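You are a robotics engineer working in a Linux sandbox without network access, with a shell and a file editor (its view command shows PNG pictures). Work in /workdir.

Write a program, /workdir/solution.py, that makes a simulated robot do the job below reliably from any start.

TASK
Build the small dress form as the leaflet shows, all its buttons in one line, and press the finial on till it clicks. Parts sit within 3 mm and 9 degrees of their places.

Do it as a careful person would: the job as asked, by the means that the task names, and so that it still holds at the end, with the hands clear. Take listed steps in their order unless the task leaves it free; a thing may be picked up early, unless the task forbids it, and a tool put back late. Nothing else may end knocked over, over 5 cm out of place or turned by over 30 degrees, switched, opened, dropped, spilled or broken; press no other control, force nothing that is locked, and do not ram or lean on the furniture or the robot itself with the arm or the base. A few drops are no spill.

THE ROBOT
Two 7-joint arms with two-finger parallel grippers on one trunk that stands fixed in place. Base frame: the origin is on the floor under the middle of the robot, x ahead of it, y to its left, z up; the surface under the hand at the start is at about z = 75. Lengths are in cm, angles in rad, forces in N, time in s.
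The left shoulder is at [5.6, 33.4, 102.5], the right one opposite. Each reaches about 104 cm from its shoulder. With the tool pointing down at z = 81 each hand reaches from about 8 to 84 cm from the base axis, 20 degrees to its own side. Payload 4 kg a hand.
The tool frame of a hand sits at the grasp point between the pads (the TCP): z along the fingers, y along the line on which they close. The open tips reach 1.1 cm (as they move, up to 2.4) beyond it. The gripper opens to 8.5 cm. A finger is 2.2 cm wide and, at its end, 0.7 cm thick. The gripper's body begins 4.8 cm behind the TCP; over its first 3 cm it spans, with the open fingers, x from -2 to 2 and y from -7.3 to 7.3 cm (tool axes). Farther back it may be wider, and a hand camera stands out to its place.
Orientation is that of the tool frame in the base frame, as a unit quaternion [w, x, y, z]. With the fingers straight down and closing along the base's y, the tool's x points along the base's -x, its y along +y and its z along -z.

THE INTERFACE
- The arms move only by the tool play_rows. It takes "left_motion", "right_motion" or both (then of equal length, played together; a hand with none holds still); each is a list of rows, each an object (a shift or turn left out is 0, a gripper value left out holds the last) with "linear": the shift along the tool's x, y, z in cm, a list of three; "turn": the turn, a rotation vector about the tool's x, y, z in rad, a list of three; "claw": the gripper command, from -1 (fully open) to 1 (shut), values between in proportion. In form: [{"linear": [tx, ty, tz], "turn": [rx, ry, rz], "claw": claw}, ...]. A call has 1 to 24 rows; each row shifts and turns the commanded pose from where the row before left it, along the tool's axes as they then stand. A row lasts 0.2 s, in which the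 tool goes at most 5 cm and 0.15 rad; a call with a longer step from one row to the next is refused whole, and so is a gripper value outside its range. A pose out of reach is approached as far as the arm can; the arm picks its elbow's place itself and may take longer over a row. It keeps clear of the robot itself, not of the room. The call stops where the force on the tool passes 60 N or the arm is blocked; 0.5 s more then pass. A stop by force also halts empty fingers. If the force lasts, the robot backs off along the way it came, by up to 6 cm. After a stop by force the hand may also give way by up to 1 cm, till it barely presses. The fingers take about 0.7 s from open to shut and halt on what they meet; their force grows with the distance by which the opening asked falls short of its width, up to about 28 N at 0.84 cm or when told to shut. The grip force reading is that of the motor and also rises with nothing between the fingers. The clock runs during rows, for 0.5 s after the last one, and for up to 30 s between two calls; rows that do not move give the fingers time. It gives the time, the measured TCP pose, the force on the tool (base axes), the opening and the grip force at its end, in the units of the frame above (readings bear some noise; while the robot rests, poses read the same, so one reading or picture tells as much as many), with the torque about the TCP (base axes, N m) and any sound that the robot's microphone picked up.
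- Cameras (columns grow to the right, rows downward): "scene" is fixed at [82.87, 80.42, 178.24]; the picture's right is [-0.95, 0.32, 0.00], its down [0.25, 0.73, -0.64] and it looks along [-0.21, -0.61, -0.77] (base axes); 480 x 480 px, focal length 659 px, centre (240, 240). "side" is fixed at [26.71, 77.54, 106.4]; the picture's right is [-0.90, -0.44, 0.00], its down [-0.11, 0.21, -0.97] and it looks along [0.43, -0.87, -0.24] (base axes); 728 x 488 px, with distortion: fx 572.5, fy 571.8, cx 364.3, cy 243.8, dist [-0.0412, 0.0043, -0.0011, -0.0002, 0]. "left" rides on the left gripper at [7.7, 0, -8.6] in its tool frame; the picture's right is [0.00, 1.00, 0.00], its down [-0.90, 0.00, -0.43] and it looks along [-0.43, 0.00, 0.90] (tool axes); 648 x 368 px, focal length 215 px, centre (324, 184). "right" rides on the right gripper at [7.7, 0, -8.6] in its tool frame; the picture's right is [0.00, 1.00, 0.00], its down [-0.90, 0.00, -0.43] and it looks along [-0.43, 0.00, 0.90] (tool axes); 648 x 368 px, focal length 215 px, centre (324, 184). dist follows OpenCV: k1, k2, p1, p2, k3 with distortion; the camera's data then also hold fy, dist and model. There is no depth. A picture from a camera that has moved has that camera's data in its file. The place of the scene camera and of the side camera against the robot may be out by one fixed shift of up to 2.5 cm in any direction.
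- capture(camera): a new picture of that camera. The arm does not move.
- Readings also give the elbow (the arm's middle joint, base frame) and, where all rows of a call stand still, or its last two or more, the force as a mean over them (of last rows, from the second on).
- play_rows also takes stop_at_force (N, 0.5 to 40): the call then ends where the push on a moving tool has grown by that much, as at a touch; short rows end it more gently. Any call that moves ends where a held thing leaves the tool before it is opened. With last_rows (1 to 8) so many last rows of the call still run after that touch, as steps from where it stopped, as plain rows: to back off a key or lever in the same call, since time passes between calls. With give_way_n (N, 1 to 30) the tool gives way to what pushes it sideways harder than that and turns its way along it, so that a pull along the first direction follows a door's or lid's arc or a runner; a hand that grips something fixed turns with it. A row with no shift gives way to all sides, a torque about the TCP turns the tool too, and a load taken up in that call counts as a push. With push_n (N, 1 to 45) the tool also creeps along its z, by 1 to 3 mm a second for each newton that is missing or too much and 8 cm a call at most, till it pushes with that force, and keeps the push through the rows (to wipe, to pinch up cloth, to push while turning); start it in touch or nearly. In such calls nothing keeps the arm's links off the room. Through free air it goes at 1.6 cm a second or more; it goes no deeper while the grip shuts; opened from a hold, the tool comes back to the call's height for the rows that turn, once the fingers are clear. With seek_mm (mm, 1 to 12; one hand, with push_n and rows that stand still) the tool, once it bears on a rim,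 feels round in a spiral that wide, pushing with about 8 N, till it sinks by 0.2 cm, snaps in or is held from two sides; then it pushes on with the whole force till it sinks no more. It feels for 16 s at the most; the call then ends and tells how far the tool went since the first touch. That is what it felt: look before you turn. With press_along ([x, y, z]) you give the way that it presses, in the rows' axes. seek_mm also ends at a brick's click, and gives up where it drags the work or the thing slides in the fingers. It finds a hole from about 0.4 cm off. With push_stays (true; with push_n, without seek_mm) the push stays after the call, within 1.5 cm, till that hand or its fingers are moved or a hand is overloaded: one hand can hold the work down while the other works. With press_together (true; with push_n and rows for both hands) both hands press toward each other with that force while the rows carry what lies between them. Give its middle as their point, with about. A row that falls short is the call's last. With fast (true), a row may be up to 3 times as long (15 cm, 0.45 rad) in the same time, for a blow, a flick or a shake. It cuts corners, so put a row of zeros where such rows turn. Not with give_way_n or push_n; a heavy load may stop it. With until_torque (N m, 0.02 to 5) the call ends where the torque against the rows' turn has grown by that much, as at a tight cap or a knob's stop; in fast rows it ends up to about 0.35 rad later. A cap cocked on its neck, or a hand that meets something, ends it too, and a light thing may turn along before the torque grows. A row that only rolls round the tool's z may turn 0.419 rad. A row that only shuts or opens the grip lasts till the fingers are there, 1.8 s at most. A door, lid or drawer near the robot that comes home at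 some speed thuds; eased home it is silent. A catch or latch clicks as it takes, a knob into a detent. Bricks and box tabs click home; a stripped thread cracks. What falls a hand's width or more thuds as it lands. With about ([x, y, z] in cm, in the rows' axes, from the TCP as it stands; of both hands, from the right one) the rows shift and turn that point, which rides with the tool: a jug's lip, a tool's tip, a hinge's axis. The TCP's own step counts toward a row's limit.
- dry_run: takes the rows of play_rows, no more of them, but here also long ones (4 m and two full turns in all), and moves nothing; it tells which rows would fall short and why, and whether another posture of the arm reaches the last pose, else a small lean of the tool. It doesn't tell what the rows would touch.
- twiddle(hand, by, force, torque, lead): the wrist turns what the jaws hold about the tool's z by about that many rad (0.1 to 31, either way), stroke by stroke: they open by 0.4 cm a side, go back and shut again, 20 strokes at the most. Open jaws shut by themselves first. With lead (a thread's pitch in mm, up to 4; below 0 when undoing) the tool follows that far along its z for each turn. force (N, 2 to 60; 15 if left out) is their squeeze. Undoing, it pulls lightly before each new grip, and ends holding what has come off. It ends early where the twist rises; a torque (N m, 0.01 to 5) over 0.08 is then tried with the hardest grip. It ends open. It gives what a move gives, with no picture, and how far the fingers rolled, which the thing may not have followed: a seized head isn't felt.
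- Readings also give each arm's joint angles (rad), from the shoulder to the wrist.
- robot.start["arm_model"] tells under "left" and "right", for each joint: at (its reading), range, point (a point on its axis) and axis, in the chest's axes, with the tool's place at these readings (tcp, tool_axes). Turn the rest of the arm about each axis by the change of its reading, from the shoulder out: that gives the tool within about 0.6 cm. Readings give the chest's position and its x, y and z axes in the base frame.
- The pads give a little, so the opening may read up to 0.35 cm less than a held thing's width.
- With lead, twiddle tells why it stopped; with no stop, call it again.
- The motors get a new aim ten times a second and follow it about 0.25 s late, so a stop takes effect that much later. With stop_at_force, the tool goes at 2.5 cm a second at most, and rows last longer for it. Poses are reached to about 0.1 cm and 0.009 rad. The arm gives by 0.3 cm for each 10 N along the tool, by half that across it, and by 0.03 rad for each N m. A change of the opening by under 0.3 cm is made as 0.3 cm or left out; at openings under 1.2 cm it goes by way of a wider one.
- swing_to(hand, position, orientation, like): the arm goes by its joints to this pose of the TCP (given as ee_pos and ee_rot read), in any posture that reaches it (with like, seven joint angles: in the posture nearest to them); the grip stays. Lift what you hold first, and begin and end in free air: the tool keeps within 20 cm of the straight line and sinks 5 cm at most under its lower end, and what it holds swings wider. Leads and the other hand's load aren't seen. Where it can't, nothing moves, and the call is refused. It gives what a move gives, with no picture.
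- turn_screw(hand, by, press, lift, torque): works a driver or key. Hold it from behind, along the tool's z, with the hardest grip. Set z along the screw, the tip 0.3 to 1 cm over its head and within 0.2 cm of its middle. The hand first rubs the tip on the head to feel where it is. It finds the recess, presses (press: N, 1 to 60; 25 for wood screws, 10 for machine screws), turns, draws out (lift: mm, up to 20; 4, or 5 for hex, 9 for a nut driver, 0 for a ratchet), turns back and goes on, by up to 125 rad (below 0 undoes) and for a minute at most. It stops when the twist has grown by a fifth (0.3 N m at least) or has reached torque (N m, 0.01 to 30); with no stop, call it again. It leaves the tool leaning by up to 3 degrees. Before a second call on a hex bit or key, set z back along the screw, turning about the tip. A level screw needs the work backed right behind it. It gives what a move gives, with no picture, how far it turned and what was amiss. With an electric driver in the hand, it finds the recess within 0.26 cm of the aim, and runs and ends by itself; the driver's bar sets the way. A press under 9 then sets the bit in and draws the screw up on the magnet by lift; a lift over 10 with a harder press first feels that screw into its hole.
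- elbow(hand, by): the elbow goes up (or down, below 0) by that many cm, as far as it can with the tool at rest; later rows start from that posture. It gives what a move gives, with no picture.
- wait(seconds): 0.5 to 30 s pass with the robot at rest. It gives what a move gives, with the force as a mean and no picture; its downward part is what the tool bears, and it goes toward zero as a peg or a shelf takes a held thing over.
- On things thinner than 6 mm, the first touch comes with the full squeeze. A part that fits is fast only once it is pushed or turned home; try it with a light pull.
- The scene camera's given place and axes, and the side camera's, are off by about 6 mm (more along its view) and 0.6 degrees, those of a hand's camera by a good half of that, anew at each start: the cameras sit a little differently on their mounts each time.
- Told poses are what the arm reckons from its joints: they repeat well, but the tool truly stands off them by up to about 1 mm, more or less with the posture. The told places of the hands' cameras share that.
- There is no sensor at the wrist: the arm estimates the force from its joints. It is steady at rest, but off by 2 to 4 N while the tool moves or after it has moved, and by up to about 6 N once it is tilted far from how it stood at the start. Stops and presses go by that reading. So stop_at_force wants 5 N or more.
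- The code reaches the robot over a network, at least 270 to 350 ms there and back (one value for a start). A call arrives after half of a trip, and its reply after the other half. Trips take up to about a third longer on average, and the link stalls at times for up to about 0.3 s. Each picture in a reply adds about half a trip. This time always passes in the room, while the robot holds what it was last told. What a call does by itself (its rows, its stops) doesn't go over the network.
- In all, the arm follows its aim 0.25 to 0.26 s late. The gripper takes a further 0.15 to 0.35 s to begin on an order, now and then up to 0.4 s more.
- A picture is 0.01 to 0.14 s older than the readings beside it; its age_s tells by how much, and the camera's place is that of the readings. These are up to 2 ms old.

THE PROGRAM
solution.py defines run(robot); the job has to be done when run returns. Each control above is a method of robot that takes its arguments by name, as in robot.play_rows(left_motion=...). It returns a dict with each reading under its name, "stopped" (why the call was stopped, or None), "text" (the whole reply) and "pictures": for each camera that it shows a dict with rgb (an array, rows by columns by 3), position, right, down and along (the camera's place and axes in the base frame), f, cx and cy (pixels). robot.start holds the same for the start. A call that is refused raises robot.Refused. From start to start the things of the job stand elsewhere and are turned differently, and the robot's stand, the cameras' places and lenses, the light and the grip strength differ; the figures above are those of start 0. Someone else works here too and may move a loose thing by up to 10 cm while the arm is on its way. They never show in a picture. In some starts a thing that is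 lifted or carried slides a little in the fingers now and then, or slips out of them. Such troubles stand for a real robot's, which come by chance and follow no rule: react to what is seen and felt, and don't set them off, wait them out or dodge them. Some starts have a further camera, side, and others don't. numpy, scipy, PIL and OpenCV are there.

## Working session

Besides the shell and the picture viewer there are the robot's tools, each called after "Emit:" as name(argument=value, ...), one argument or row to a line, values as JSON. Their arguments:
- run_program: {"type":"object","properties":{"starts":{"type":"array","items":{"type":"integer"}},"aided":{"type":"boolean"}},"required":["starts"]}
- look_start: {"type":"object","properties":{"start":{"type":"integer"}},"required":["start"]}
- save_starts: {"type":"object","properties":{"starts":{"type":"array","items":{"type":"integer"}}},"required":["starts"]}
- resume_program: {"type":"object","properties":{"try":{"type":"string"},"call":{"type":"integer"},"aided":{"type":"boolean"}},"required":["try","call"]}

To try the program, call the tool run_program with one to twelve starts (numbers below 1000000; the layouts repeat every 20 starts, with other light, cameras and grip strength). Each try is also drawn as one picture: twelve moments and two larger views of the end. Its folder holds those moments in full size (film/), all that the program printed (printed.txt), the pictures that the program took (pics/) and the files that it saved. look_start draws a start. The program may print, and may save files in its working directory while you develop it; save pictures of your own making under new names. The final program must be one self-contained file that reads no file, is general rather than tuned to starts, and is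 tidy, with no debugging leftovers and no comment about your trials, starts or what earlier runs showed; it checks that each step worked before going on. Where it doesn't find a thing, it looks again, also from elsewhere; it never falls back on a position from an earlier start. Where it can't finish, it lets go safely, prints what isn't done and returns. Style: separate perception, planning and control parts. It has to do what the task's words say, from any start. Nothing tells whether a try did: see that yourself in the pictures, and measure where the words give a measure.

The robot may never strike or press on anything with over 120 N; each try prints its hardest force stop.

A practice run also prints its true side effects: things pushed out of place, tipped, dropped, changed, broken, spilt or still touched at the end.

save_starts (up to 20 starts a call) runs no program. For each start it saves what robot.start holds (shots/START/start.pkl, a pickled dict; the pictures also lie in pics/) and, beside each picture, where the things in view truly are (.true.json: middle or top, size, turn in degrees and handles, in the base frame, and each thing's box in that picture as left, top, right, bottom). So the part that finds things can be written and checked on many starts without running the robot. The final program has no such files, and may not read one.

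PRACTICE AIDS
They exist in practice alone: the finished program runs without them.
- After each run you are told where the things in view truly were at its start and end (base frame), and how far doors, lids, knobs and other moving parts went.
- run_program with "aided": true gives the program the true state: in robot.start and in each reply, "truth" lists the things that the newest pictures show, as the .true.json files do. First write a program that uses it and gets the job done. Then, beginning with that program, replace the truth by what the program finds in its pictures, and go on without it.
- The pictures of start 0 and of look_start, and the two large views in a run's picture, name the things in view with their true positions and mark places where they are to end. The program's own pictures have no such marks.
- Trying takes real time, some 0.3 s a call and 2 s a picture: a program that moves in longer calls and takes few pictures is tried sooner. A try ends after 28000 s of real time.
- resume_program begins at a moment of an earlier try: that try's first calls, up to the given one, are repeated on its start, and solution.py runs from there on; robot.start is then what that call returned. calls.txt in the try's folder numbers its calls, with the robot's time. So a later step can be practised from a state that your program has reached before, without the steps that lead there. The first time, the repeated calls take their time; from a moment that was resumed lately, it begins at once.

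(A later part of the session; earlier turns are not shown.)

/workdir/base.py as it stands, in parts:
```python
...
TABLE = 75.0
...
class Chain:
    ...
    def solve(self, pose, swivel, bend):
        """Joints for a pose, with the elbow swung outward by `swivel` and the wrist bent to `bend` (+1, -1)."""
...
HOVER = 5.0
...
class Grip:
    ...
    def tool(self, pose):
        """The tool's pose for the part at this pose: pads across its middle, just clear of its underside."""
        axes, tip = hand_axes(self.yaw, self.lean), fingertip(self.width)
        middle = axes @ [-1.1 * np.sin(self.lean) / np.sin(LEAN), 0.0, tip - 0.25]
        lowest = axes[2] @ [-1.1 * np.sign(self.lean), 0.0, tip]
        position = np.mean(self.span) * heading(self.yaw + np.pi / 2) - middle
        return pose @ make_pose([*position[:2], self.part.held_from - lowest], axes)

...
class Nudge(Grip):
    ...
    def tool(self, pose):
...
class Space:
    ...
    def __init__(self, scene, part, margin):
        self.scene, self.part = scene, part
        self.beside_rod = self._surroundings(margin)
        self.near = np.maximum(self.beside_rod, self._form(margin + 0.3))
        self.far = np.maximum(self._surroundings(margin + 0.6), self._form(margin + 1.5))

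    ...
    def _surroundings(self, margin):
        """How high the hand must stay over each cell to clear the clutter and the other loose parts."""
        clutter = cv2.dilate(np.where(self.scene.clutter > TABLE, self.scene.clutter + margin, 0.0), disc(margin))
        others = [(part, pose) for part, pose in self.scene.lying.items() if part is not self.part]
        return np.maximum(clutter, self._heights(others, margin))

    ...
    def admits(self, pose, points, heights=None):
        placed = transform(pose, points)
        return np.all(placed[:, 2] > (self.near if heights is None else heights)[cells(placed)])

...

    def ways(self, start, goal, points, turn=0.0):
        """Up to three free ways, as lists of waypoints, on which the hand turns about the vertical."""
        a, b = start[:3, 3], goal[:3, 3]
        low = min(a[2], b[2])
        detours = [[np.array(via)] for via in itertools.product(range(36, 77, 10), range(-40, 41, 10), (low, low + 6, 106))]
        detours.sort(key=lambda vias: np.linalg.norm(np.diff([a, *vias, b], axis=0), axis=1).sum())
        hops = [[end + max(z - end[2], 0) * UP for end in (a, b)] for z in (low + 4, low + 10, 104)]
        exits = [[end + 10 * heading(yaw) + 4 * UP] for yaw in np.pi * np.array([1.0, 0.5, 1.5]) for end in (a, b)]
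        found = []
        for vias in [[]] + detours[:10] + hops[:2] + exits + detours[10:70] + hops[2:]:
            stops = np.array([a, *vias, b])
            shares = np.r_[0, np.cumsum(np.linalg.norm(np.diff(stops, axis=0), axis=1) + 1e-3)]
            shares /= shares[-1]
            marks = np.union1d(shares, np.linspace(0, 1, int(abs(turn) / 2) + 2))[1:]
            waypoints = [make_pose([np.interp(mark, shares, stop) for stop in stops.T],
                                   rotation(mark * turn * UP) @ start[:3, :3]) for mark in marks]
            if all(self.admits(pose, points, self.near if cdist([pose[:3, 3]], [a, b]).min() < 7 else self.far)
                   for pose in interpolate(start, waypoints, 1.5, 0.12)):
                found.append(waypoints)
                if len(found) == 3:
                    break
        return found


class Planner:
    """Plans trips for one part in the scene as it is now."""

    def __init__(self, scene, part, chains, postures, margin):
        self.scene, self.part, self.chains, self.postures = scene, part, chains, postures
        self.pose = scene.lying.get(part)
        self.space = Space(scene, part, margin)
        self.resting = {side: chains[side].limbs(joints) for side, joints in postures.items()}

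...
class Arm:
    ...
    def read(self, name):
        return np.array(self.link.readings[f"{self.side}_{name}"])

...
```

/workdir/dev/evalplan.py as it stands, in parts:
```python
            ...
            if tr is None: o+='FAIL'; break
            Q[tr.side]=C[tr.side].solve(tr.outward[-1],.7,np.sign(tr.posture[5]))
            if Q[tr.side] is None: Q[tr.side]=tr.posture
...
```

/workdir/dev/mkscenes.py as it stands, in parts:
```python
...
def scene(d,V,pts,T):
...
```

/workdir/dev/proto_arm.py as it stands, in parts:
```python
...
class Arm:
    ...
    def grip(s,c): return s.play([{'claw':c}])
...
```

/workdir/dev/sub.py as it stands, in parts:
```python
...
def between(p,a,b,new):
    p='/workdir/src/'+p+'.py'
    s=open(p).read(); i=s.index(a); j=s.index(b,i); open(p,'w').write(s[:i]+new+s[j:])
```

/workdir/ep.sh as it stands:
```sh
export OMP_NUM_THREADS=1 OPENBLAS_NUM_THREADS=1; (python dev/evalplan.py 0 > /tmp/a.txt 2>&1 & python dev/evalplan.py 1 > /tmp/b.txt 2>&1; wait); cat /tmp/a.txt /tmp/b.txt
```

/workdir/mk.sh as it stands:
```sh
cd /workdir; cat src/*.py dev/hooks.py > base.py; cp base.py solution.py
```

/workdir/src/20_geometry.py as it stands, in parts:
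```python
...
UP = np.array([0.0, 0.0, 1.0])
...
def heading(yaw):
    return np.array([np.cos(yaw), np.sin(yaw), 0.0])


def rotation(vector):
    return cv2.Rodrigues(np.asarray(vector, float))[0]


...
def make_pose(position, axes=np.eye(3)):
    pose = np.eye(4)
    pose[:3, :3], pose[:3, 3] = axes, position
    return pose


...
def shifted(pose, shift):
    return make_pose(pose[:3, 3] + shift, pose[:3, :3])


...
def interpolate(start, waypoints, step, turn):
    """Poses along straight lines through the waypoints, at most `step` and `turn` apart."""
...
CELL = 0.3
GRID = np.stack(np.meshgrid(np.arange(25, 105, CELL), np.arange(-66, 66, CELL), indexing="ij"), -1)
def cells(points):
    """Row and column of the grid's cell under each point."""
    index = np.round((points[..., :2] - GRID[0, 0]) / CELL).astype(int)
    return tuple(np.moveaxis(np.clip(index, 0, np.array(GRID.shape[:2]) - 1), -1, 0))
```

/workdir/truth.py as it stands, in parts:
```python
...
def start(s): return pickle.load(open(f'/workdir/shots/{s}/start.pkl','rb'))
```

View /workdir/v.png

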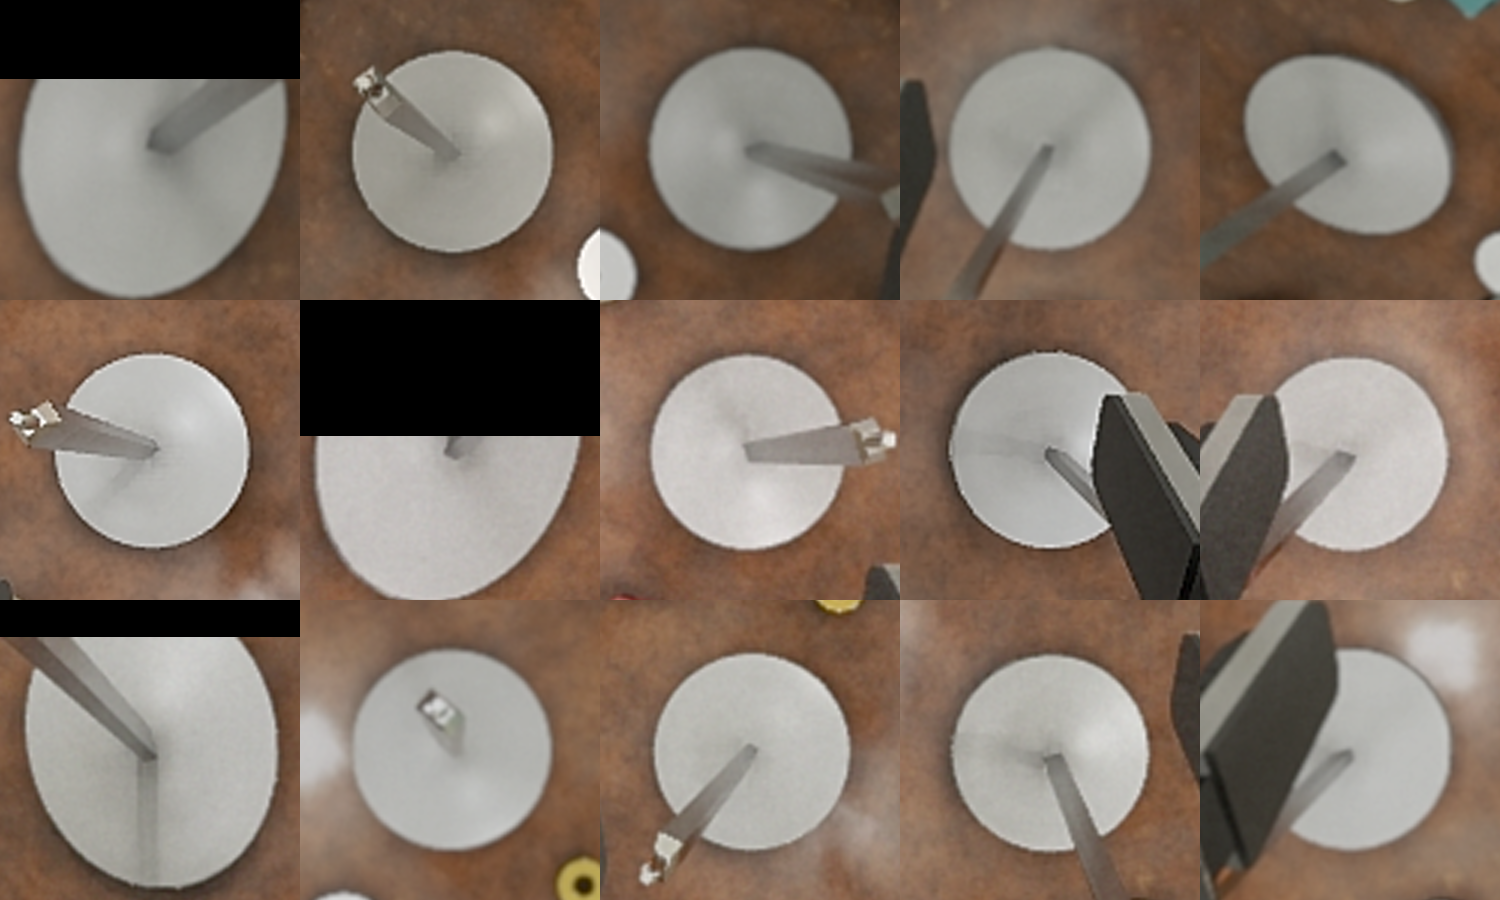

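View /workdir/v2.png

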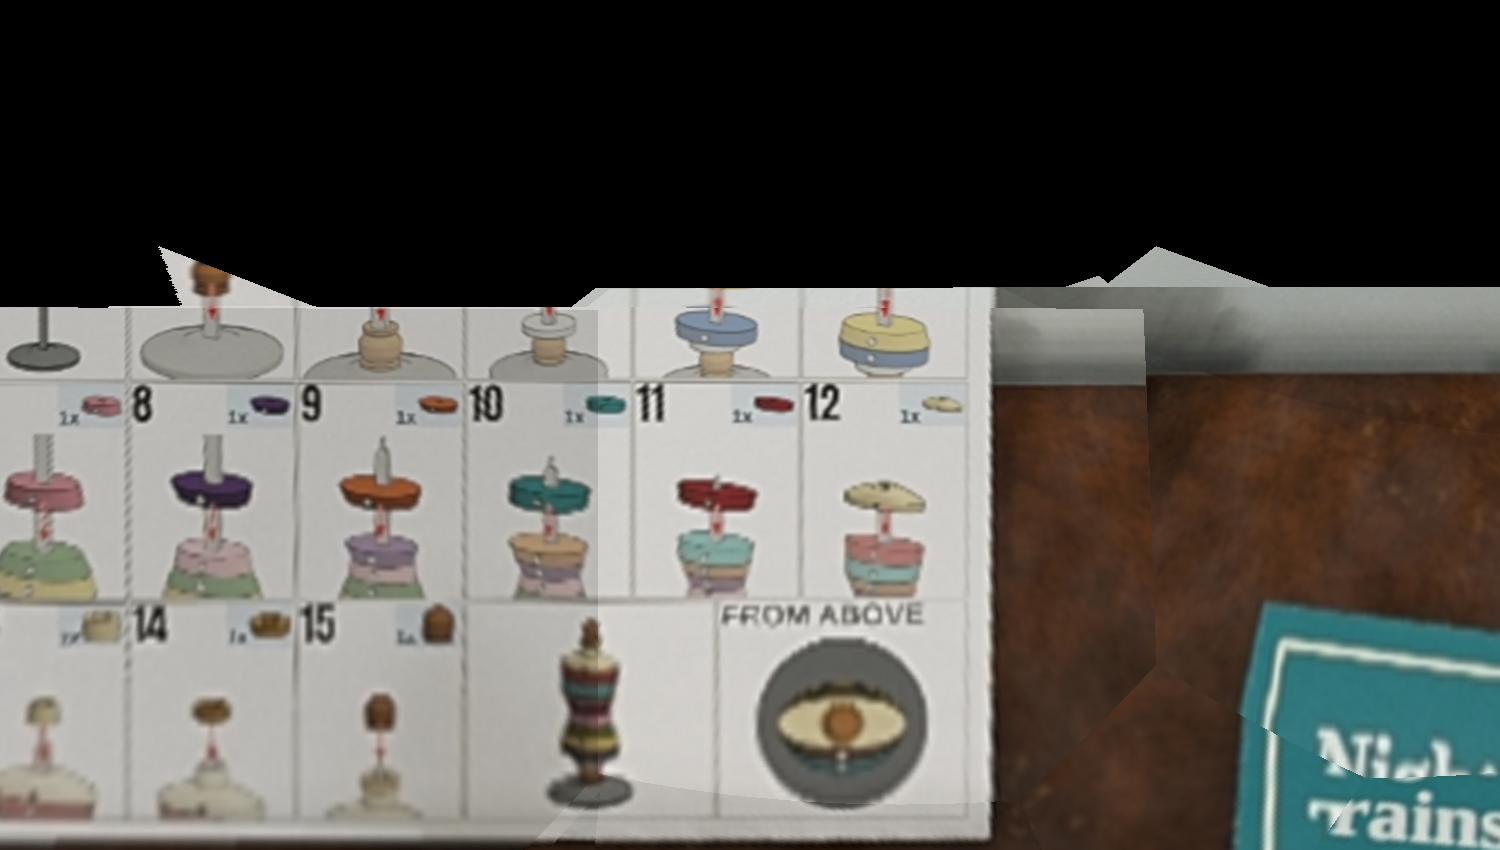

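```bash
cd /workdir; sed -n '/teal slice shift/,/shoulder slice \(mount\|shift\)/p' runs/027_start16/log.txt | cut -c1-200; echo; grep -B8 "SETBACK" runs/027_start13/log.txt | cut -c1-200;  sed -n '/teal slice nudge/,/shoulder slice \(mount\|shift\)/p' runs/027_start13/log.txt | cut -c1-200; echo; grep -B5 -A8 "SETBACK" runs/027_start19/log.txt | cut -c1-200; echo; grep -B12 -A8 RETRY runs/027_start18/log.txt | cut -c1-200
```

```text
876.2 call 391 d 47 teal slice shift right lean -0.25 yaw 3.4 to [56.50 -19.50 75.00 y-74.9 t0.0]
  spot teal slice moved [0.09 0.01] score 0.78 0.91 [71.27 -35.10 75.01 y47.6 t0.0] T[71.6, -35.6, 75.8] y47.0 t0
  grip 5.88 5.32 31.4 [-0.5  0.4  5. ]
    ! 898.4 {} stopped in row 5 (right hand): the held thing left the tool; the commanded pose is now the measured one
    short right 0.68 0.011 [-0.11  1.26 -0.72  0.61  0.86  1.59  0.81]
SETBACK 915.1 the teal slice has slipped out
    option teal slice False False 0.67 [72.13 -35.98 75.01 y60.7 t0.0] T[72.6, -36.3, 75.8] y59.0 t0
survey 1020.4 missing [] fallen []
rod fits [(0.71, 109), (0.71, 105), (0.71, 102), (0.67, 96), (0.66, 163), (0.66, 160)]
rod [60.50 3.85 99.55 y104.6 t0.0] 0.7 T[60.6, 3.8, 87.2] y-76.0 t0
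1061.5 call 479 d 51 teal slice shift right lean 0.0 yaw 3.4 to [58.00 -21.00 75.00 y-74.9 t0.0]
  spot teal slice moved [0.09 0.03] score 0.7 0.8 [72.20 -35.94 75.01 y58.9 t0.0] T[72.6, -36.3, 75.8] y59.0 t0
  grip 5.88 5.4 24.2 [0.5 0.6 4.1]
    short right 0.47 0.012 [-0.27  1.19 -0.75  0.77  0.7   1.38  1.05]
    ! 1101.6 {} stopped in row 4 (right hand): touch's line, as far along as t
  down [0.04 0.02 1.22] [0.8 0.5 0.2] 5.12
  spot teal slice moved [0.19 0.14] score 0.85 0.9 [57.89 -21.16 75.02 y-66.7 t0.0] T[57.3, -21.5, 75.8] y-67.0 t0
1112.9 call 500 d 54 teal slice mount left lean 1.03 yaw 3.14 to [60.50 3.85 90.70 y-74.9 t0.0]
  spot teal slice moved [0.13 0.01] score 0.94 0.98 [57.78 -21.11 75.00 y-67.0 t0.0] T[57.3, -21.5, 75.8] y-67.0 t0
  grip 5.7 5.32 32.0 [-3.5  0.6  6.8]
    short left 0.55 0.011 [ 0.34  1.07 -0.46  1.65  0.64 -0.42  0.07]
  held <0.14 -0.27 -0.65 | 6.7 -1.1 0.5> (0.47, 0.91) 296 [57.72 13.09 99.81 y-74.0 t6.7] T[57.1, 12.9, 100.7] y-75.0 t10
  stand [60.62 3.91 99.50 y-74.9 t0.0] 0.83 84 T[60.6, 3.8, 87.2] y-76.0 t0
    at 6.06 96.76 [-2.5 -0.6 -0.2] 5.07
    ! 1170.1 {} stopped in row 4 (left hand): touch's line, as far along as th
    at 5.57 96.27 [-2.4  1.2 -1.4] 5.04
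    at 0.94 91.64 [-1.6  0.6  3.9] 5.04
    ! 1175.6 {} stopped in row 7 (left hand): touch's line, as far along as th
    at 0.08 90.78 [-1.4  0.6  3.6] 5.04
  mounted <0.02 0.01 0.01 | -0.1 -0.0 -0.8> 0.84 0.79 T[60.1, 3.7, 91.5] y-76.0 t0 T[60.6, 3.8, 87.2] y-76.0 t0
1186.6 call 532 d 58 red slice mount left lean 1.03 yaw 3.14 to [60.62 3.91 92.30 y-74.9 t0.0]
  spot red slice moved [0.1 0. ] score 0.79 0.86 [51.13 33.29 75.04 y-98.4 t0.0] T[51.0, 33.3, 75.8] y-98.0 t0
  grip 4.8 4.65 31.9 [-2.  -0.6  3.3]
  held <-0.05 -0.13 -0.22 | 6.9 1.6 -0.3> (0.7, 0.9) 352 [57.79 13.77 100.29 y-75.2 t7.5] T[57.6, 13.6, 101.1] y-75.0 t7
  stand [60.57 3.92 99.50 y-74.9 t0.0] 0.84 75 T[60.6, 3.8, 87.2] y-76.0 t0
    at 4.36 96.66 [-1.6 -1.   0.2] 4.45
    at 0.81 93.11 [-0.6  0.9 -0.2] 4.45
    at 0.02 92.32 [-0.9  2.1  4. ] 4.45
  mounted <0.08 -0.07 0.00 | 0.0 -0.0 -0.4> 0.89 0.68 T[60.4, 3.7, 93.0] y-75.0 t0 T[60.6, 3.8, 87.2] y-76.0 t0
1261.3 call 561 d 62 shoulder slice mount left lean 1.03 yaw 3.14 to [60.57 3.92 93.90 y-74.9 t0.0]

    at 0.89 81.99 [-3.4  0.5  2.1] 5.59
    at -0.09 81.01 [-1.4 -3.2  5.2] 5.59
  mounted <-0.08 -0.02 0.00 | 0.0 -0.0 -0.2> 0.85 0.71 T[64.1, -3.2, 81.9] y-15.0 t0 T[64.1, -3.3, 87.2] y167.0 t0
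474.8 call 205 d 21 yellow slice shift right lean 0.0 yaw 3.14 to [52.00 -4.50 75.00 y-14.9 t0.0]
  spot yellow slice moved [0.05 0.  ] score 0.55 0.85 [40.87 -27.64 75.04 y148.6 t0.0] T[40.8, -27.7, 75.8] y148.0 t0
  grip 5.72 5.48 39.0 [ 0.5 -1.3  0.2]
    ! 501.7 {} stopped in row 10 (right hand): the held thing left the tool; the commanded pose is now the measured one
    short right 5.69 0.637 [-0.28  0.72 -0.86  1.96  0.76  0.81  0.79]
SETBACK 518.1 the right arm fell short: stopped in row 10 (right hand): the held thing left the tool; the commanded pose is now the measured one
1254.7 call 548 d 60 teal slice nudge right lean 0.0 yaw 2.88 to [60.05 -14.86 75.02 y-97.6 t0.0]
survey 1506.9 missing [] fallen []
rod fits [(0.7, 168), (0.7, 165), (0.7, 163), (0.61, 149), (0.6, 1), (0.59, 104)]
rod [64.19 -3.21 99.55 y-14.7 t0.1] 0.69 T[64.1, -3.2, 87.2] y167.0 t0
1549.5 call 675 d 63 teal slice shift right lean 0.0 yaw 3.14 to [53.50 -10.50 75.00 y-14.9 t0.0]
  spot teal slice moved [0.08 0.  ] score 0.5 0.84 [59.23 -15.33 75.04 y-81.8 t0.0] T[58.5, -15.5, 75.8] y-82.0 t0
  grip 5.7 5.4 33.6 [ 1.7 -1.6  3.2]
    ! 1582.2 {} stopped in row 4 (right hand): touch's line, as far along as t
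  down [0.07 0.05 1.3 ] [-1.8  0.7  2.4] 5.0
  spot teal slice moved [0.29 0.02] score 0.36 0.68 [53.64 -10.75 75.01 y-13.7 t0.0] T[53.4, -11.4, 75.8] y-15.0 t0
1593.1 call 694 d 66 teal slice mount right lean 1.03 yaw 3.14 to [64.19 -3.21 90.70 y-14.9 t0.0]
  spot teal slice moved [0.05 0.03] score 0.53 0.85 [53.62 -10.80 75.00 y-15.3 t0.0] T[53.4, -11.4, 75.8] y-15.0 t0
  grip 5.7 5.32 37.0 [-2.5  0.   6.5]
  held <0.06 -0.16 -0.54 | 8.8 0.6 0.1> (0.43, 0.86) 341 [54.81 -0.96 99.93 y-14.8 t8.9] T[54.6, -1.7, 100.6] y-15.0 t10
  stand [64.18 -3.21 99.50 y-14.9 t0.0] 0.6 89 T[64.1, -3.2, 87.2] y167.0 t0
    at 5.91 96.61 [-1.6 -2.9  3.4] 5.08
    at 0.81 91.51 [-0.1 -1.4  3.2] 5.08
    ! 1650.3 {} stopped in row 7 (right hand): touch's line, as far along as t
    at 0.02 90.72 [-1.6 -1.   5.3] 5.05
  mounted <-0.03 -0.08 0.01 | -0.1 -0.1 -1.1> 0.74 0.44 T[64.0, -3.8, 91.5] y-15.0 t0 T[64.1, -3.2, 87.2] y167.0 t0
1663.8 call 724 d 70 red slice shift left lean 0.0 yaw 3.14 to [46.00 22.50 75.00 y-14.9 t0.0]
  spot red slice moved [0.01 0.  ] score 0.61 0.93 [45.26 23.93 75.01 y-108.0 t0.0] T[45.2, 24.0, 75.8] y-108.0 t0
  grip 4.8 4.51 23.1 [-0.9 -0.8  4. ]
    ! 1697.3 {} stopped in row 4 (left hand): touch's line, as far along as th
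  down [ 0.11 -0.02  0.99] [-0.7  0.3  0.3] 4.13
  spot red slice moved [0.34 0.01] score 0.85 0.93 [45.82 22.21 74.99 y-14.5 t0.0] T[45.9, 22.1, 75.8] y-15.0 t0
1708.2 call 743 d 73 red slice mount right lean 1.03 yaw 3.14 to [64.18 -3.21 92.30 y-14.9 t0.0]
  spot red slice moved [0.16 0.  ] score 0.73 0.8 [45.97 22.27 75.00 y-14.7 t0.0] T[45.9, 22.1, 75.8] y-15.0 t0
  grip 4.8 4.56 30.0 [-2.7 -0.7  4.8]
  held <0.03 -0.05 -0.27 | 6.4 0.1 0.5> (0.45, 0.77) 382 [54.28 -0.66 100.24 y-14.3 t6.4] T[54.2, -1.0, 101.0] y-15.0 t7
  stand [64.17 -3.20 99.50 y-14.9 t0.0] 0.72 81 T[64.1, -3.2, 87.2] y167.0 t0
    at 4.43 96.73 [-1.4 -0.8  3. ] 4.4
    at 0.79 93.09 [-2.8 -0.8  1.5] 4.4
    at -0.05 92.25 [-1.4 -2.   4.4] 4.4
  mounted <0.01 -0.03 0.00 | 0.0 -0.0 -1.1> 0.72 0.61 T[64.1, -3.4, 93.0] y-15.0 t0 T[64.1, -3.2, 87.2] y167.0 t0
1780.7 call 774 d 77 shoulder slice shift left lean 0.0 yaw 0.0 to [68.50 13.50 75.00 y-14.9 t0.0]

684.9 call 290 d 33 purple slice shift left lean 0.5 yaw 3.67 to [55.00 13.50 75.00 y-82.1 t0.0]
  spot purple slice moved [0.06 0.01] score 0.71 0.97 [77.33 6.13 74.97 y-92.8 t0.0] T[77.1, 6.2, 75.8] y-93.0 t0
  grip 5.55 5.4 36.6 [-0.5 -0.8  2.4]
  down [-0.03  0.01  0.02] [0.8 0.6 4.4] 5.32
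  spot purple slice moved [0.61 0.29] score 0.74 1.0 [54.55 13.91 75.00 y-65.3 t0.0] T[54.4, 13.9, 75.8] y-66.0 t0
SETBACK 753.2 the purple slice is not where it should be
    option purple slice False False 0.84 [54.54 13.98 74.99 y-65.6 t0.0] T[54.4, 13.9, 75.8] y-66.0 t0
survey 849.1 missing [] fallen []
rod fits [(0.82, 98), (0.82, 97), (0.82, 96), (0.71, 160), (0.7, 123), (0.68, 35)]
rod [64.27 6.68 99.51 y97.6 t0.1] 0.8 T[64.3, 6.8, 87.2] y-83.0 t0
887.9 call 388 d 38 purple slice mount left lean 1.03 yaw 3.14 to [64.27 6.68 87.50 y-82.1 t0.0]
  spot purple slice moved [0.06 0.  ] score 0.89 0.99 [54.56 13.92 74.98 y-65.5 t0.0] T[54.4, 13.9, 75.8] y-66.0 t0
  grip 4.98 4.93 36.7 [-1.5  0.6  1. ]
  held <0.02 -0.09 -0.02 | 0.1 0.1 -1.0> (0.92, 0.95) 269 [62.98 15.15 100.43 y-83.2 t0.3] T[62.8, 15.2, 101.3] y-82.0 t0

555.2 call 241 d 27 yellow slice mount right lean 1.03 yaw 3.14 to [65.22 -0.38 82.70 y71.9 t0.0]
  spot yellow slice moved [0.03 0.  ] score 0.73 0.86 [54.97 -26.91 75.00 y72.0 t0.0] T[55.1, -27.0, 75.8] y72.0 t0
  grip 5.72 5.57 36.2 [ 0.3 -2.4 -1.1]
  held <0.13 0.15 -0.04 | 2.6 -1.3 -0.6> (0.81, 0.94) 269 [61.98 -9.85 100.47 y71.3 t2.9] T[62.1, -10.0, 101.4] y72.0 t0
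  stand [65.18 -0.40 99.50 y71.9 t0.0] 0.74 62 T[65.3, -0.5, 87.2] y72.0 t0
    at 14.09 96.79 [ 0.6 -1.7 -1.1] 5.57
    ! 609.2 {} stopped in row 5 (right hand): touch's line, as far along as t
    at 13.46 96.16 [ 0.4 -2.2 -2.6] 5.57
    ! 610.8 {} stopped in row 4 (right hand): touch's line, as far along as t
    at 13.25 95.95 [ 0.3 -2.3 -6.5] 5.57
    ! 612.5 {} stopped in row 4 (right hand): touch's line, as far along as t
    at 13.28 95.98 [-0.1 -3.1 -3. ] 5.57
  RETRY
  held <0.08 0.10 0.04 | -0.1 -0.1 0.0> (0.84, 0.86) 275 [61.90 -9.86 100.52 y71.7 t0.1] T[62.0, -9.9, 101.4] y72.0 t0
  stand [65.20 -0.46 99.50 y71.9 t0.0] 0.79 58 T[65.3, -0.5, 87.2] y72.0 t0
    at 14.09 96.79 [-0.7 -1.  -0.9] 5.57
    at 0.69 83.39 [ 1.4  0.3 -1.9] 5.57
    at -0.04 82.66 [ 1.3 -1.6  1.8] 5.57
  mounted <-0.04 -0.02 0.00 | 0.0 -0.0 0.1> 0.88 0.8 T[65.3, -0.5, 83.5] y72.0 t0 T[65.3, -0.5, 87.2] y72.0 t0
666.7 call 292 d 32 green slice shift left lean 0.0 yaw 3.14 to [56.50 13.50 75.00 y71.9 t0.0]
  spot green slice moved [0.07 0.01] score 0.72 0.82 [54.81 14.58 75.01 y-52.4 t0.0] T[54.8, 14.6, 75.8] y-53.0 t0
```

```bash
cd /workdir && cat > t.py <<'E'
import sys; sys.path.insert(0,'/workdir')
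import pickle,glob,numpy as np
from base import *
N={'shoulder slice':'cream shoulder slice','finial':'top finial'}
for run in sorted(glob.glob('runs/01[37]_*')+glob.glob('runs/02[157]_*')):
    first={}; touched=set(); rep=set()
    for f in sorted(glob.glob(run+'/d*.pkl')):
        d=pickle.load(open(f,'rb'))
        for n,t in d['truth'].items():
            if n=='book': continue
            first.setdefault(n,np.array(t['centre']))
            dist=np.linalg.norm(np.array(t['centre'])-first[n])
            if n not in touched and dist>.5 and n not in rep: rep.add(n); print(run[5:],f[-16:],n,first[n],t['centre'],t['yaw'],round(dist,1))
        if 'part' in d: touched.add(N.get(d['part'],d['part']))
E
python t.py; grep -h -c "not where" runs/0{13,17,21,25,27}_*/log.txt | tr '\n' ' '
```

```text
013_start1 t1/d015_spot.pkl blue slice [59.8 34.5 75.8] [67.8, 32.0, 75.8] -45.0 8.4
013_start6 6/d018_state.pkl yellow slice [ 75.5 -38.6  75.8] [73.7, -39.2, 75.8] -11.0 1.9
017_start10 10/d060_spot.pkl teal slice [49.8  4.7 75.8] [52.7, 0.3, 75.8] -84.0 5.3
017_start3 /d051_survey.pkl teal slice [ 61.2 -24.6  75.8] [60.6, -26.7, 75.8] -103.0 2.2
017_start5 t5/d027_spot.pkl pink slice [65.8 38.9 75.8] [57.8, 36.9, 75.8] 31.0 8.2
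017_start5 /d060_survey.pkl cream shoulder slice [77.3 17.9 76. ] [76.3, 20.4, 76.0] -127.0 2.7
021_start11 11/d055_spot.pkl red slice [43.  31.8 75.8] [46.2, 25.4, 75.8] 79.0 7.2
021_start13 /d061_survey.pkl teal slice [ 57.4 -19.5  75.8] [58.5, -15.5, 75.8] -81.0 4.1
025_start17 /d022_survey.pkl yellow slice [ 69.  -25.5  75.8] [66.8, -25.6, 75.8] 5.0 2.2
027_start13 /d061_survey.pkl teal slice [ 57.4 -19.5  75.8] [58.5, -15.5, 75.8] -82.0 4.1
1 0 0 1 1 1 1 0 0 0 1 4 1 1 0 0 0 0 1 0 0 0 0 1 
```

```bash
cd /workdir && python - <<'E'
s=open('dev/evalplan.py').read()
s=s.replace("            Q[tr.side]=C[tr.side].solve(tr.outward","""            if tr.task in('mount','shift'):
                h=shifted(tr.grip.tool(tr.source),HOVER*UP); pts=np.array([w[:3,3] for w in interpolate(h,tr.carry,1.,1.)])
                off=(ndimage.distance_transform_edt(~sc.table)*CELL)[cells(pts)].max(); ob=(sc.clutter[cells(pts)]>TABLE).sum()
                if off>4 or ob: o+='{off%.0f x%.0f cl%d}'%(off,pts[:,0].min(),ob)
            Q[tr.side]=C[tr.side].solve(tr.outward""")
open('dev/evalplan.py','w').write(s)
E
sh ep.sh
```

```text
40 1.6s l(0.50)R207 R176 lR267 rR267 lR267 l(0.25)R267 R267 L87 rR267 R267+ l{off4 x46 cl0}R267 R176 L117 {off0 x61 cl1}R176 Pr252-1
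42 1.0s L92+ R183 lR183 L183+ lR183 l(0.25)R183+ L183 R183+ {off11 x53 cl15}R183 R183+ {off7 x36 cl0}R183 R183+ L183+ R183 Pl92-1
44 1.9s R190 rL160 lR220+ r(0.25)R220+ lR220+ l(0.25)R220+ rR220+ l(0.25)R220+ rR220+ R220+ lR220+ L160 rL160 L160 Pl175-1
46 0.9s L150 R240 L91 rPUSH5(0.25)*r(0.50)R271 R271 l(0.25)R271 r(-0.25)R271+ r(0.75)R271 r(0.25)R271 lR271 l(0.25)R271 L150+ L150 L150 Pl166-1
48 0.8s <should>l(0.50)L149 R208+ lL89 l(0.50)L89 lL89 l(0.25)R269 rL89 l(0.25)L89 rL89 lR269 r(0.25)R269 {off0 x67 cl7}r(0.50)R208+ L149 R208+ Pr179-1
13 1.1s L167 R167 {off0 x50 cl9}<neck p>r(0.25)lR167+ L167+ rR167 lR167 r(0.25)R167 lR167+ rPUSH5r*R167 lR167+ lR167 L167 {off0 x59 cl13}R167 {off0 x59 cl14}r(0.25)R167 Pl107-1
35 0.8s L180 R180 lR180 rR180 lR180 l*R180 {off0 x46 cl3}r*R180 l(-0.25)R180 R180 lR180 lR180+ {off7 x59 cl0}r(0.25)R180 L180+ L150 Pl90-1
39 0.9s L97 R216+ L97+ R277 lL97 l(0.25)L97 l(0.50)*L97 l(0.50)L97 rL97 L97 lL97 L126 R247 R187 Pr247-1
41 3.4s R214+ R185 <neck p>l(0.25)lR185 rR185 lR185 l(0.50)R185 rR185 lR185 rPUSH8(0.50)*rR185 lR185 lR185 R185 rR185 L185 Pl109-1
43 1.9s R166 L166 lR166+ rR166 lR166+ lR166 rR166 lR166 rPUSH3*r(0.25)R166 lR166+ lR166+ r(0.50)L196 L136+ L166 Pr256-1
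45 1.6s L199 R199 lR260+ rR260 L80+ l*R260 rR260 lR260 rR260 lR260 lPUSH5(0.25)*l{off6 x46 cl0}R260 r(0.50)R199 L109+ L109 Pr185-1
47 1.1s r(0.25){off4 x46 cl0}L202 R172 l{off4 x46 cl0}R172+ r{off13 x38 cl0}R172+ l{off14 x36 cl0}R172 l{off4 x46 cl0}R172+ r(0.25)R172 l(0.50)R172+ L172+ l{off13 x38 cl0}R172+ l{off4 x46 cl0}R172+ {off5 x45 cl0}L82 {off14 x36 cl0}L202 {off4 x46 cl0}L172 Pr277-1
49 3.0s <should>lR176 R176 lR266 rR266+ L86+ lR266 rR266 lR266 rR266 lR266 lR266 L115 r(-0.25)R176 L115+ Pr250-1
31 0.7s L205 R205 lR175 rR175 R175 lR175 lR175 rR175 {off1 x64 cl15}rR175 lR175+ lR175 {off5 x68 cl0}R205+ R205 L175 Pr190-1
37 0.6s L163 lL163 l(0.25)L104 rPUSH3l(0.75)L104 lL104 l(0.25)L104 L104 lL104 rL104 lL104 L104 R223+ L163 L163 Pr194-1
```

```bash
cd /workdir && python - <<'E'
from dev.sub import *
between('42_plan','    def ways(self','class Planner:','''    def _detours(self, a, b):
        """Lists of stops to make between two points: the shorter first, and those off the table last."""
        low = min(a[2], b[2])
        bends = [[np.array(via)] for via in itertools.product(range(36, 77, 10), range(-40, 41, 10), (low, low + 6, 106))]
        bends.sort(key=lambda vias: np.linalg.norm(np.diff([a, *vias, b], axis=0), axis=1).sum())
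        hops = [[end + max(z - end[2], 0) * UP for end in (a, b)] for z in (low + 4, low + 10, 104)]
        exits = [[end + 10 * heading(yaw) + 4 * UP] for yaw in np.pi * np.array([1.0, 0.5, 1.5]) for end in (a, b)]
        return sorted([[]] + bends[:10] + hops[:2] + exits + bends[10:70] + hops[2:],
                      key=lambda vias: any(via[0] < min(self.front, a[0], b[0]) for via in vias))

    def ways(self, start, goal, points, turn=0.0):
        """Up to three free ways, as lists of waypoints, on which the hand turns about the vertical."""
        a, b, found = start[:3, 3], goal[:3, 3], []
        for vias in self._detours(a, b):
            stops = np.array([a, *vias, b])
            shares = np.r_[0, np.cumsum(np.linalg.norm(np.diff(stops, axis=0), axis=1) + 1e-3)]
            shares /= shares[-1]
            marks = np.union1d(shares, np.linspace(0, 1, int(abs(turn) / 2) + 2))[1:]
            waypoints = [make_pose([np.interp(mark, shares, stop) for stop in stops.T],
                                   rotation(mark * turn * UP) @ start[:3, :3]) for mark in marks]
            if all(self.admits(pose, points, self.near if cdist([pose[:3, 3]], [a, b]).min() < 7 else self.far)
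                   for pose in interpolate(start, waypoints, 1.5, 0.12)):
                found.append(waypoints)
                if len(found) == 3:
                    break
        return found


''')
sub('42_plan','''        self.beside_rod = self._surroundings(margin)
''','''        self.front = GRID[scene.table][:, 0].min() - 5.0
        self.beside_rod = self._surroundings(margin)
''')
s=open('dev/evalplan.py').read()
s=s.replace("if off>4 or ob: o+='{off%.0f x%.0f cl%d}'%(off,pts[:,0].min(),ob)","if off>6 or pts[:,2].max()>103 or (tr.task=='shift' and pts[:,2].max()>90): o+='{off%.0f x%.0f z%.0f}'%(off,pts[:,0].min(),pts[:,2].max())")
open('dev/evalplan.py','w').write(s)
E
sh mk.sh; sh ep.sh
```

```text
40 1.6s l(0.50){off0 x65 z106}R207 R176 lR267 rR267 lR267 l(0.25)R267 R267 L87 rR267 {off1 x56 z106}R267+ lR267 R176 L117 {off0 x61 z103}R176 Pr252-1
42 0.9s {off0 x48 z103}L92+ R183 lR183 {off2 x46 z106}L183+ l{off0 x43 z107}R183 l(0.25){off0 x53 z106}R183+ L183 {off0 x53 z106}R183+ {off11 x53 z103}R183 {off2 x44 z106}R183+ {off0 x46 z106}R183+ {off0 x53 z106}R183+ {off2 x42 z107}L183+ {off0 x52 z103}R183 Pl92-1
44 1.9s {off2 x48 z103}R190 rL160 lR220+ r(0.25)R220+ lR220+ l(0.25)R220+ rR220+ l(0.25)R220+ rR220+ R220+ lR220+ L160 r{off0 x61 z106}L160 {off0 x57 z106}L160 Pl175-1
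46 1.1s {off0 x60 z103}L150 R240 L91 rPUSH5(0.25)*r(0.50)R271 R271 l(0.25)R271 r(-0.25)R271+ r(0.75)R271 r(0.25)R271 lR271 l(0.25)R271 L150+ {off2 x53 z106}L150 {off2 x53 z107}L150 Pl166-1
48 0.8s <should>l(0.50){off0 x62 z103}L149 R208+ lL89 l(0.50)L89 lL89 l(0.25)R269 rL89 l(0.25)L89 rL89 lR269 r(0.25)R269 r(0.50)R208+ L149 {off0 x69 z103}R208+ Pr179-1
13 1.1s {off1 x48 z106}L167 R167 <neck p>r(0.25)lR167+ {off2 x40 z106}L167+ rR167 lR167 r(0.25)R167 l{off0 x56 z106}R167+ rPUSH5r*R167 l{off0 x47 z106}R167+ lR167 {off0 x49 z106}L167 R167 r(0.25){off0 x58 z103}R167 Pl107-1
35 0.9s {off0 x45 z107}L180 R180 lR180 rR180 lR180 l*R180 r*R180 l(-0.25){off0 x46 z106}R180 R180 l{off1 x43 z107}R180 l{off0 x55 z106}R180+ {off7 x59 z89}r(0.25){off0 x55 z106}R180 {off0 x45 z107}L180+ {off2 x46 z106}L150 Pl90-1
39 1.0s {off1 x51 z103}L97 R216+ L97+ R277 lL97 l(0.25)L97 l(0.50)*L97 l(0.50)L97 rL97 L97 lL97 {off2 x56 z106}L126 R247 {off0 x62 z103}R187 Pr247-1
41 3.2s {off0 x56 z103}R214+ R185 <neck p>l(0.25)lR185 rR185 lR185 l(0.50){off0 x56 z106}R185 rR185 l{off0 x56 z106}R185 rPUSH8(0.50)*rR185 l{off0 x50 z107}R185 l{off0 x56 z106}R185 {off0 x56 z106}R185 rR185 {off2 x50 z107}L185 Pl109-1
43 1.9s {off0 x59 z103}R166 L166 lR166+ rR166 lR166+ l{off0 x55 z106}R166 rR166 l{off0 x56 z106}R166 rPUSH3*r(0.25)R166 lR166+ l{off0 x57 z107}R166+ r(0.50){off0 x56 z106}L196 L136+ {off0 x52 z107}L166 Pr256-1
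45 1.5s {off0 x56 z103}L199 R199 lR260+ rR260 L80+ l*R260 rR260 lR260 rR260 lR260 lPUSH5(0.25)*l{off4 x48 z107}R260 r(0.50)R199 L109+ {off1 x51 z103}L109 Pr185-1
47 1.2s r(0.25){off4 x46 z103}L202 R172 l{off4 x46 z106}R172+ r{off4 x46 z106}R172+ l{off4 x46 z106}R172+ l{off4 x46 z106}R172+ r(0.25)R172 l(0.50){off3 x48 z106}R172+ {off0 x50 z106}L172+ l{off4 x46 z106}R172+ l{off4 x46 z106}R172+ {off5 x45 z107}L82 {off4 x46 z107}L202 {off4 x46 z106}L172 Pr277-1
49 3.0s <should>l{off0 x56 z106}R176 R176 lR266 rR266+ L86+ lR266 rR266 lR266 rR266 lR266 l{off0 x55 z106}R266 L115 r(-0.25)R176 {off0 x56 z106}L115+ Pr250-1
31 0.8s {off0 x45 z103}L205 R205 lR175 rR175 R175 lR175 lR175 rR175 rR175 lR175+ lR175 {off5 x68 z106}R205+ R205 {off0 x55 z107}L175 Pr190-1
37 0.7s {off1 x47 z103}L163 lL163 l(0.25)L104 rPUSH3l(0.75)L104 lL104 l(0.25)L104 L104 lL104 rL104 lL104 L104 R223+ {off1 x58 z106}L163 {off0 x51 z106}L163 Pr194-1
```

```bash
cd /workdir; cat > final.sh <<'E'
cd /workdir; cat src/*.py | grep -v '#DBG$' > solution.py
E
sh final.sh; awk 'length>120{print FILENAME":"FNR": "length": "$0}' src/*.py | grep -v '#DBG'; python - <<'E'
import ast,re,collections
s=open('/workdir/solution.py').read(); t=ast.parse(s)
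words=collections.Counter(re.findall(r'[A-Za-z_][A-Za-z_0-9]*',s))
names=set()
for n in ast.walk(t):
    if isinstance(n,(ast.FunctionDef,ast.ClassDef)): names.add(n.name)
    if isinstance(n,ast.Name) and isinstance(n.ctx,ast.Store): names.add(n.id)
    if isinstance(n,ast.Attribute) and isinstance(n.ctx,ast.Store): names.add(n.attr)
    if isinstance(n,(ast.Import,ast.ImportFrom)): names|={a.asname or a.name for a in n.names}
print('used once:',[n for n in names if words[n]<2])
for f in ast.walk(t):
    if isinstance(f,ast.FunctionDef):
        used={n.id for n in ast.walk(f) if isinstance(n,ast.Name) and isinstance(n.ctx,ast.Load)}
        st={n.id for n in ast.walk(f) if isinstance(n,ast.Name) and isinstance(n.ctx,ast.Store)}|{a.arg for a in f.args.args}
        u=st-used-{'self','_'}
        if u: print(f.name,u)
print(len(s.splitlines()),'lines',len(s),'chars'); print([w for w in('note','dump','DEBUG','STATE','pickle','open','TR') if words[w]])
E
```

```text
src/33_find.py:113: 121:         if unit(sight) @ normal > least_facing and np.linalg.norm(sight) < 55 and view.shows(pixels, view.fingers).all():
src/42_plan.py:58: 124:         return np.vstack([hand_points(self.opening), transform(np.linalg.inv(self.tool(np.eye(4))), self.part.points[::3])])
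src/42_plan.py:130: 125:         tops = [(transform(pose, part.points)[:, 2].max() + margin) * footprint(part, pose, margin) for part, pose in things]
src/42_plan.py:156: 122:         bends = [[np.array(via)] for via in itertools.product(range(36, 77, 10), range(-40, 41, 10), (low, low + 6, 106))]
src/42_plan.py:215: 121:                     for swivel, bend in itertools.product((0.7, 0.35, 1.0, 1.3), (-1, 1) if grip.lean >= LEAN else (1,))]
src/42_plan.py:221: 126:         entries, exits = (carries and self.space.ways(end, home_pose(chain, end[:3, :3]), empty) for end in (hover, work[-1]))
src/42_plan.py:282: 122:         for (side, chain), step, lean in itertools.product(self.chains.items(), range(24), (0.0, 0.25, -0.25, 0.5, 0.75)):
src/42_plan.py:289: 124:         free = (option[1:] for option in sorted(options, key=itemgetter(0)) if self.space.admits_grip(option[2], self.pose))
src/42_plan.py:309: 123:                         and 33 < self.chains[side].stretch(grip.tool(stage)) < 68 and self.space.admits_grip(grip, stage)):
src/42_plan.py:455: 122:         return {other: np.linalg.norm((there - pose)[:2, 3]) for other, there in scene.lying.items() if other is not part}
src/42_plan.py:466: 129:         trip = plan_part(scene, part, chains, postures) if other is part else plan_clearing(scene, other, part, chains, postures)
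used once: ['tilt_of', 'on_level']
_handy_yaw {'side', 'grip'}
1811 lines 85394 chars
['open']
```

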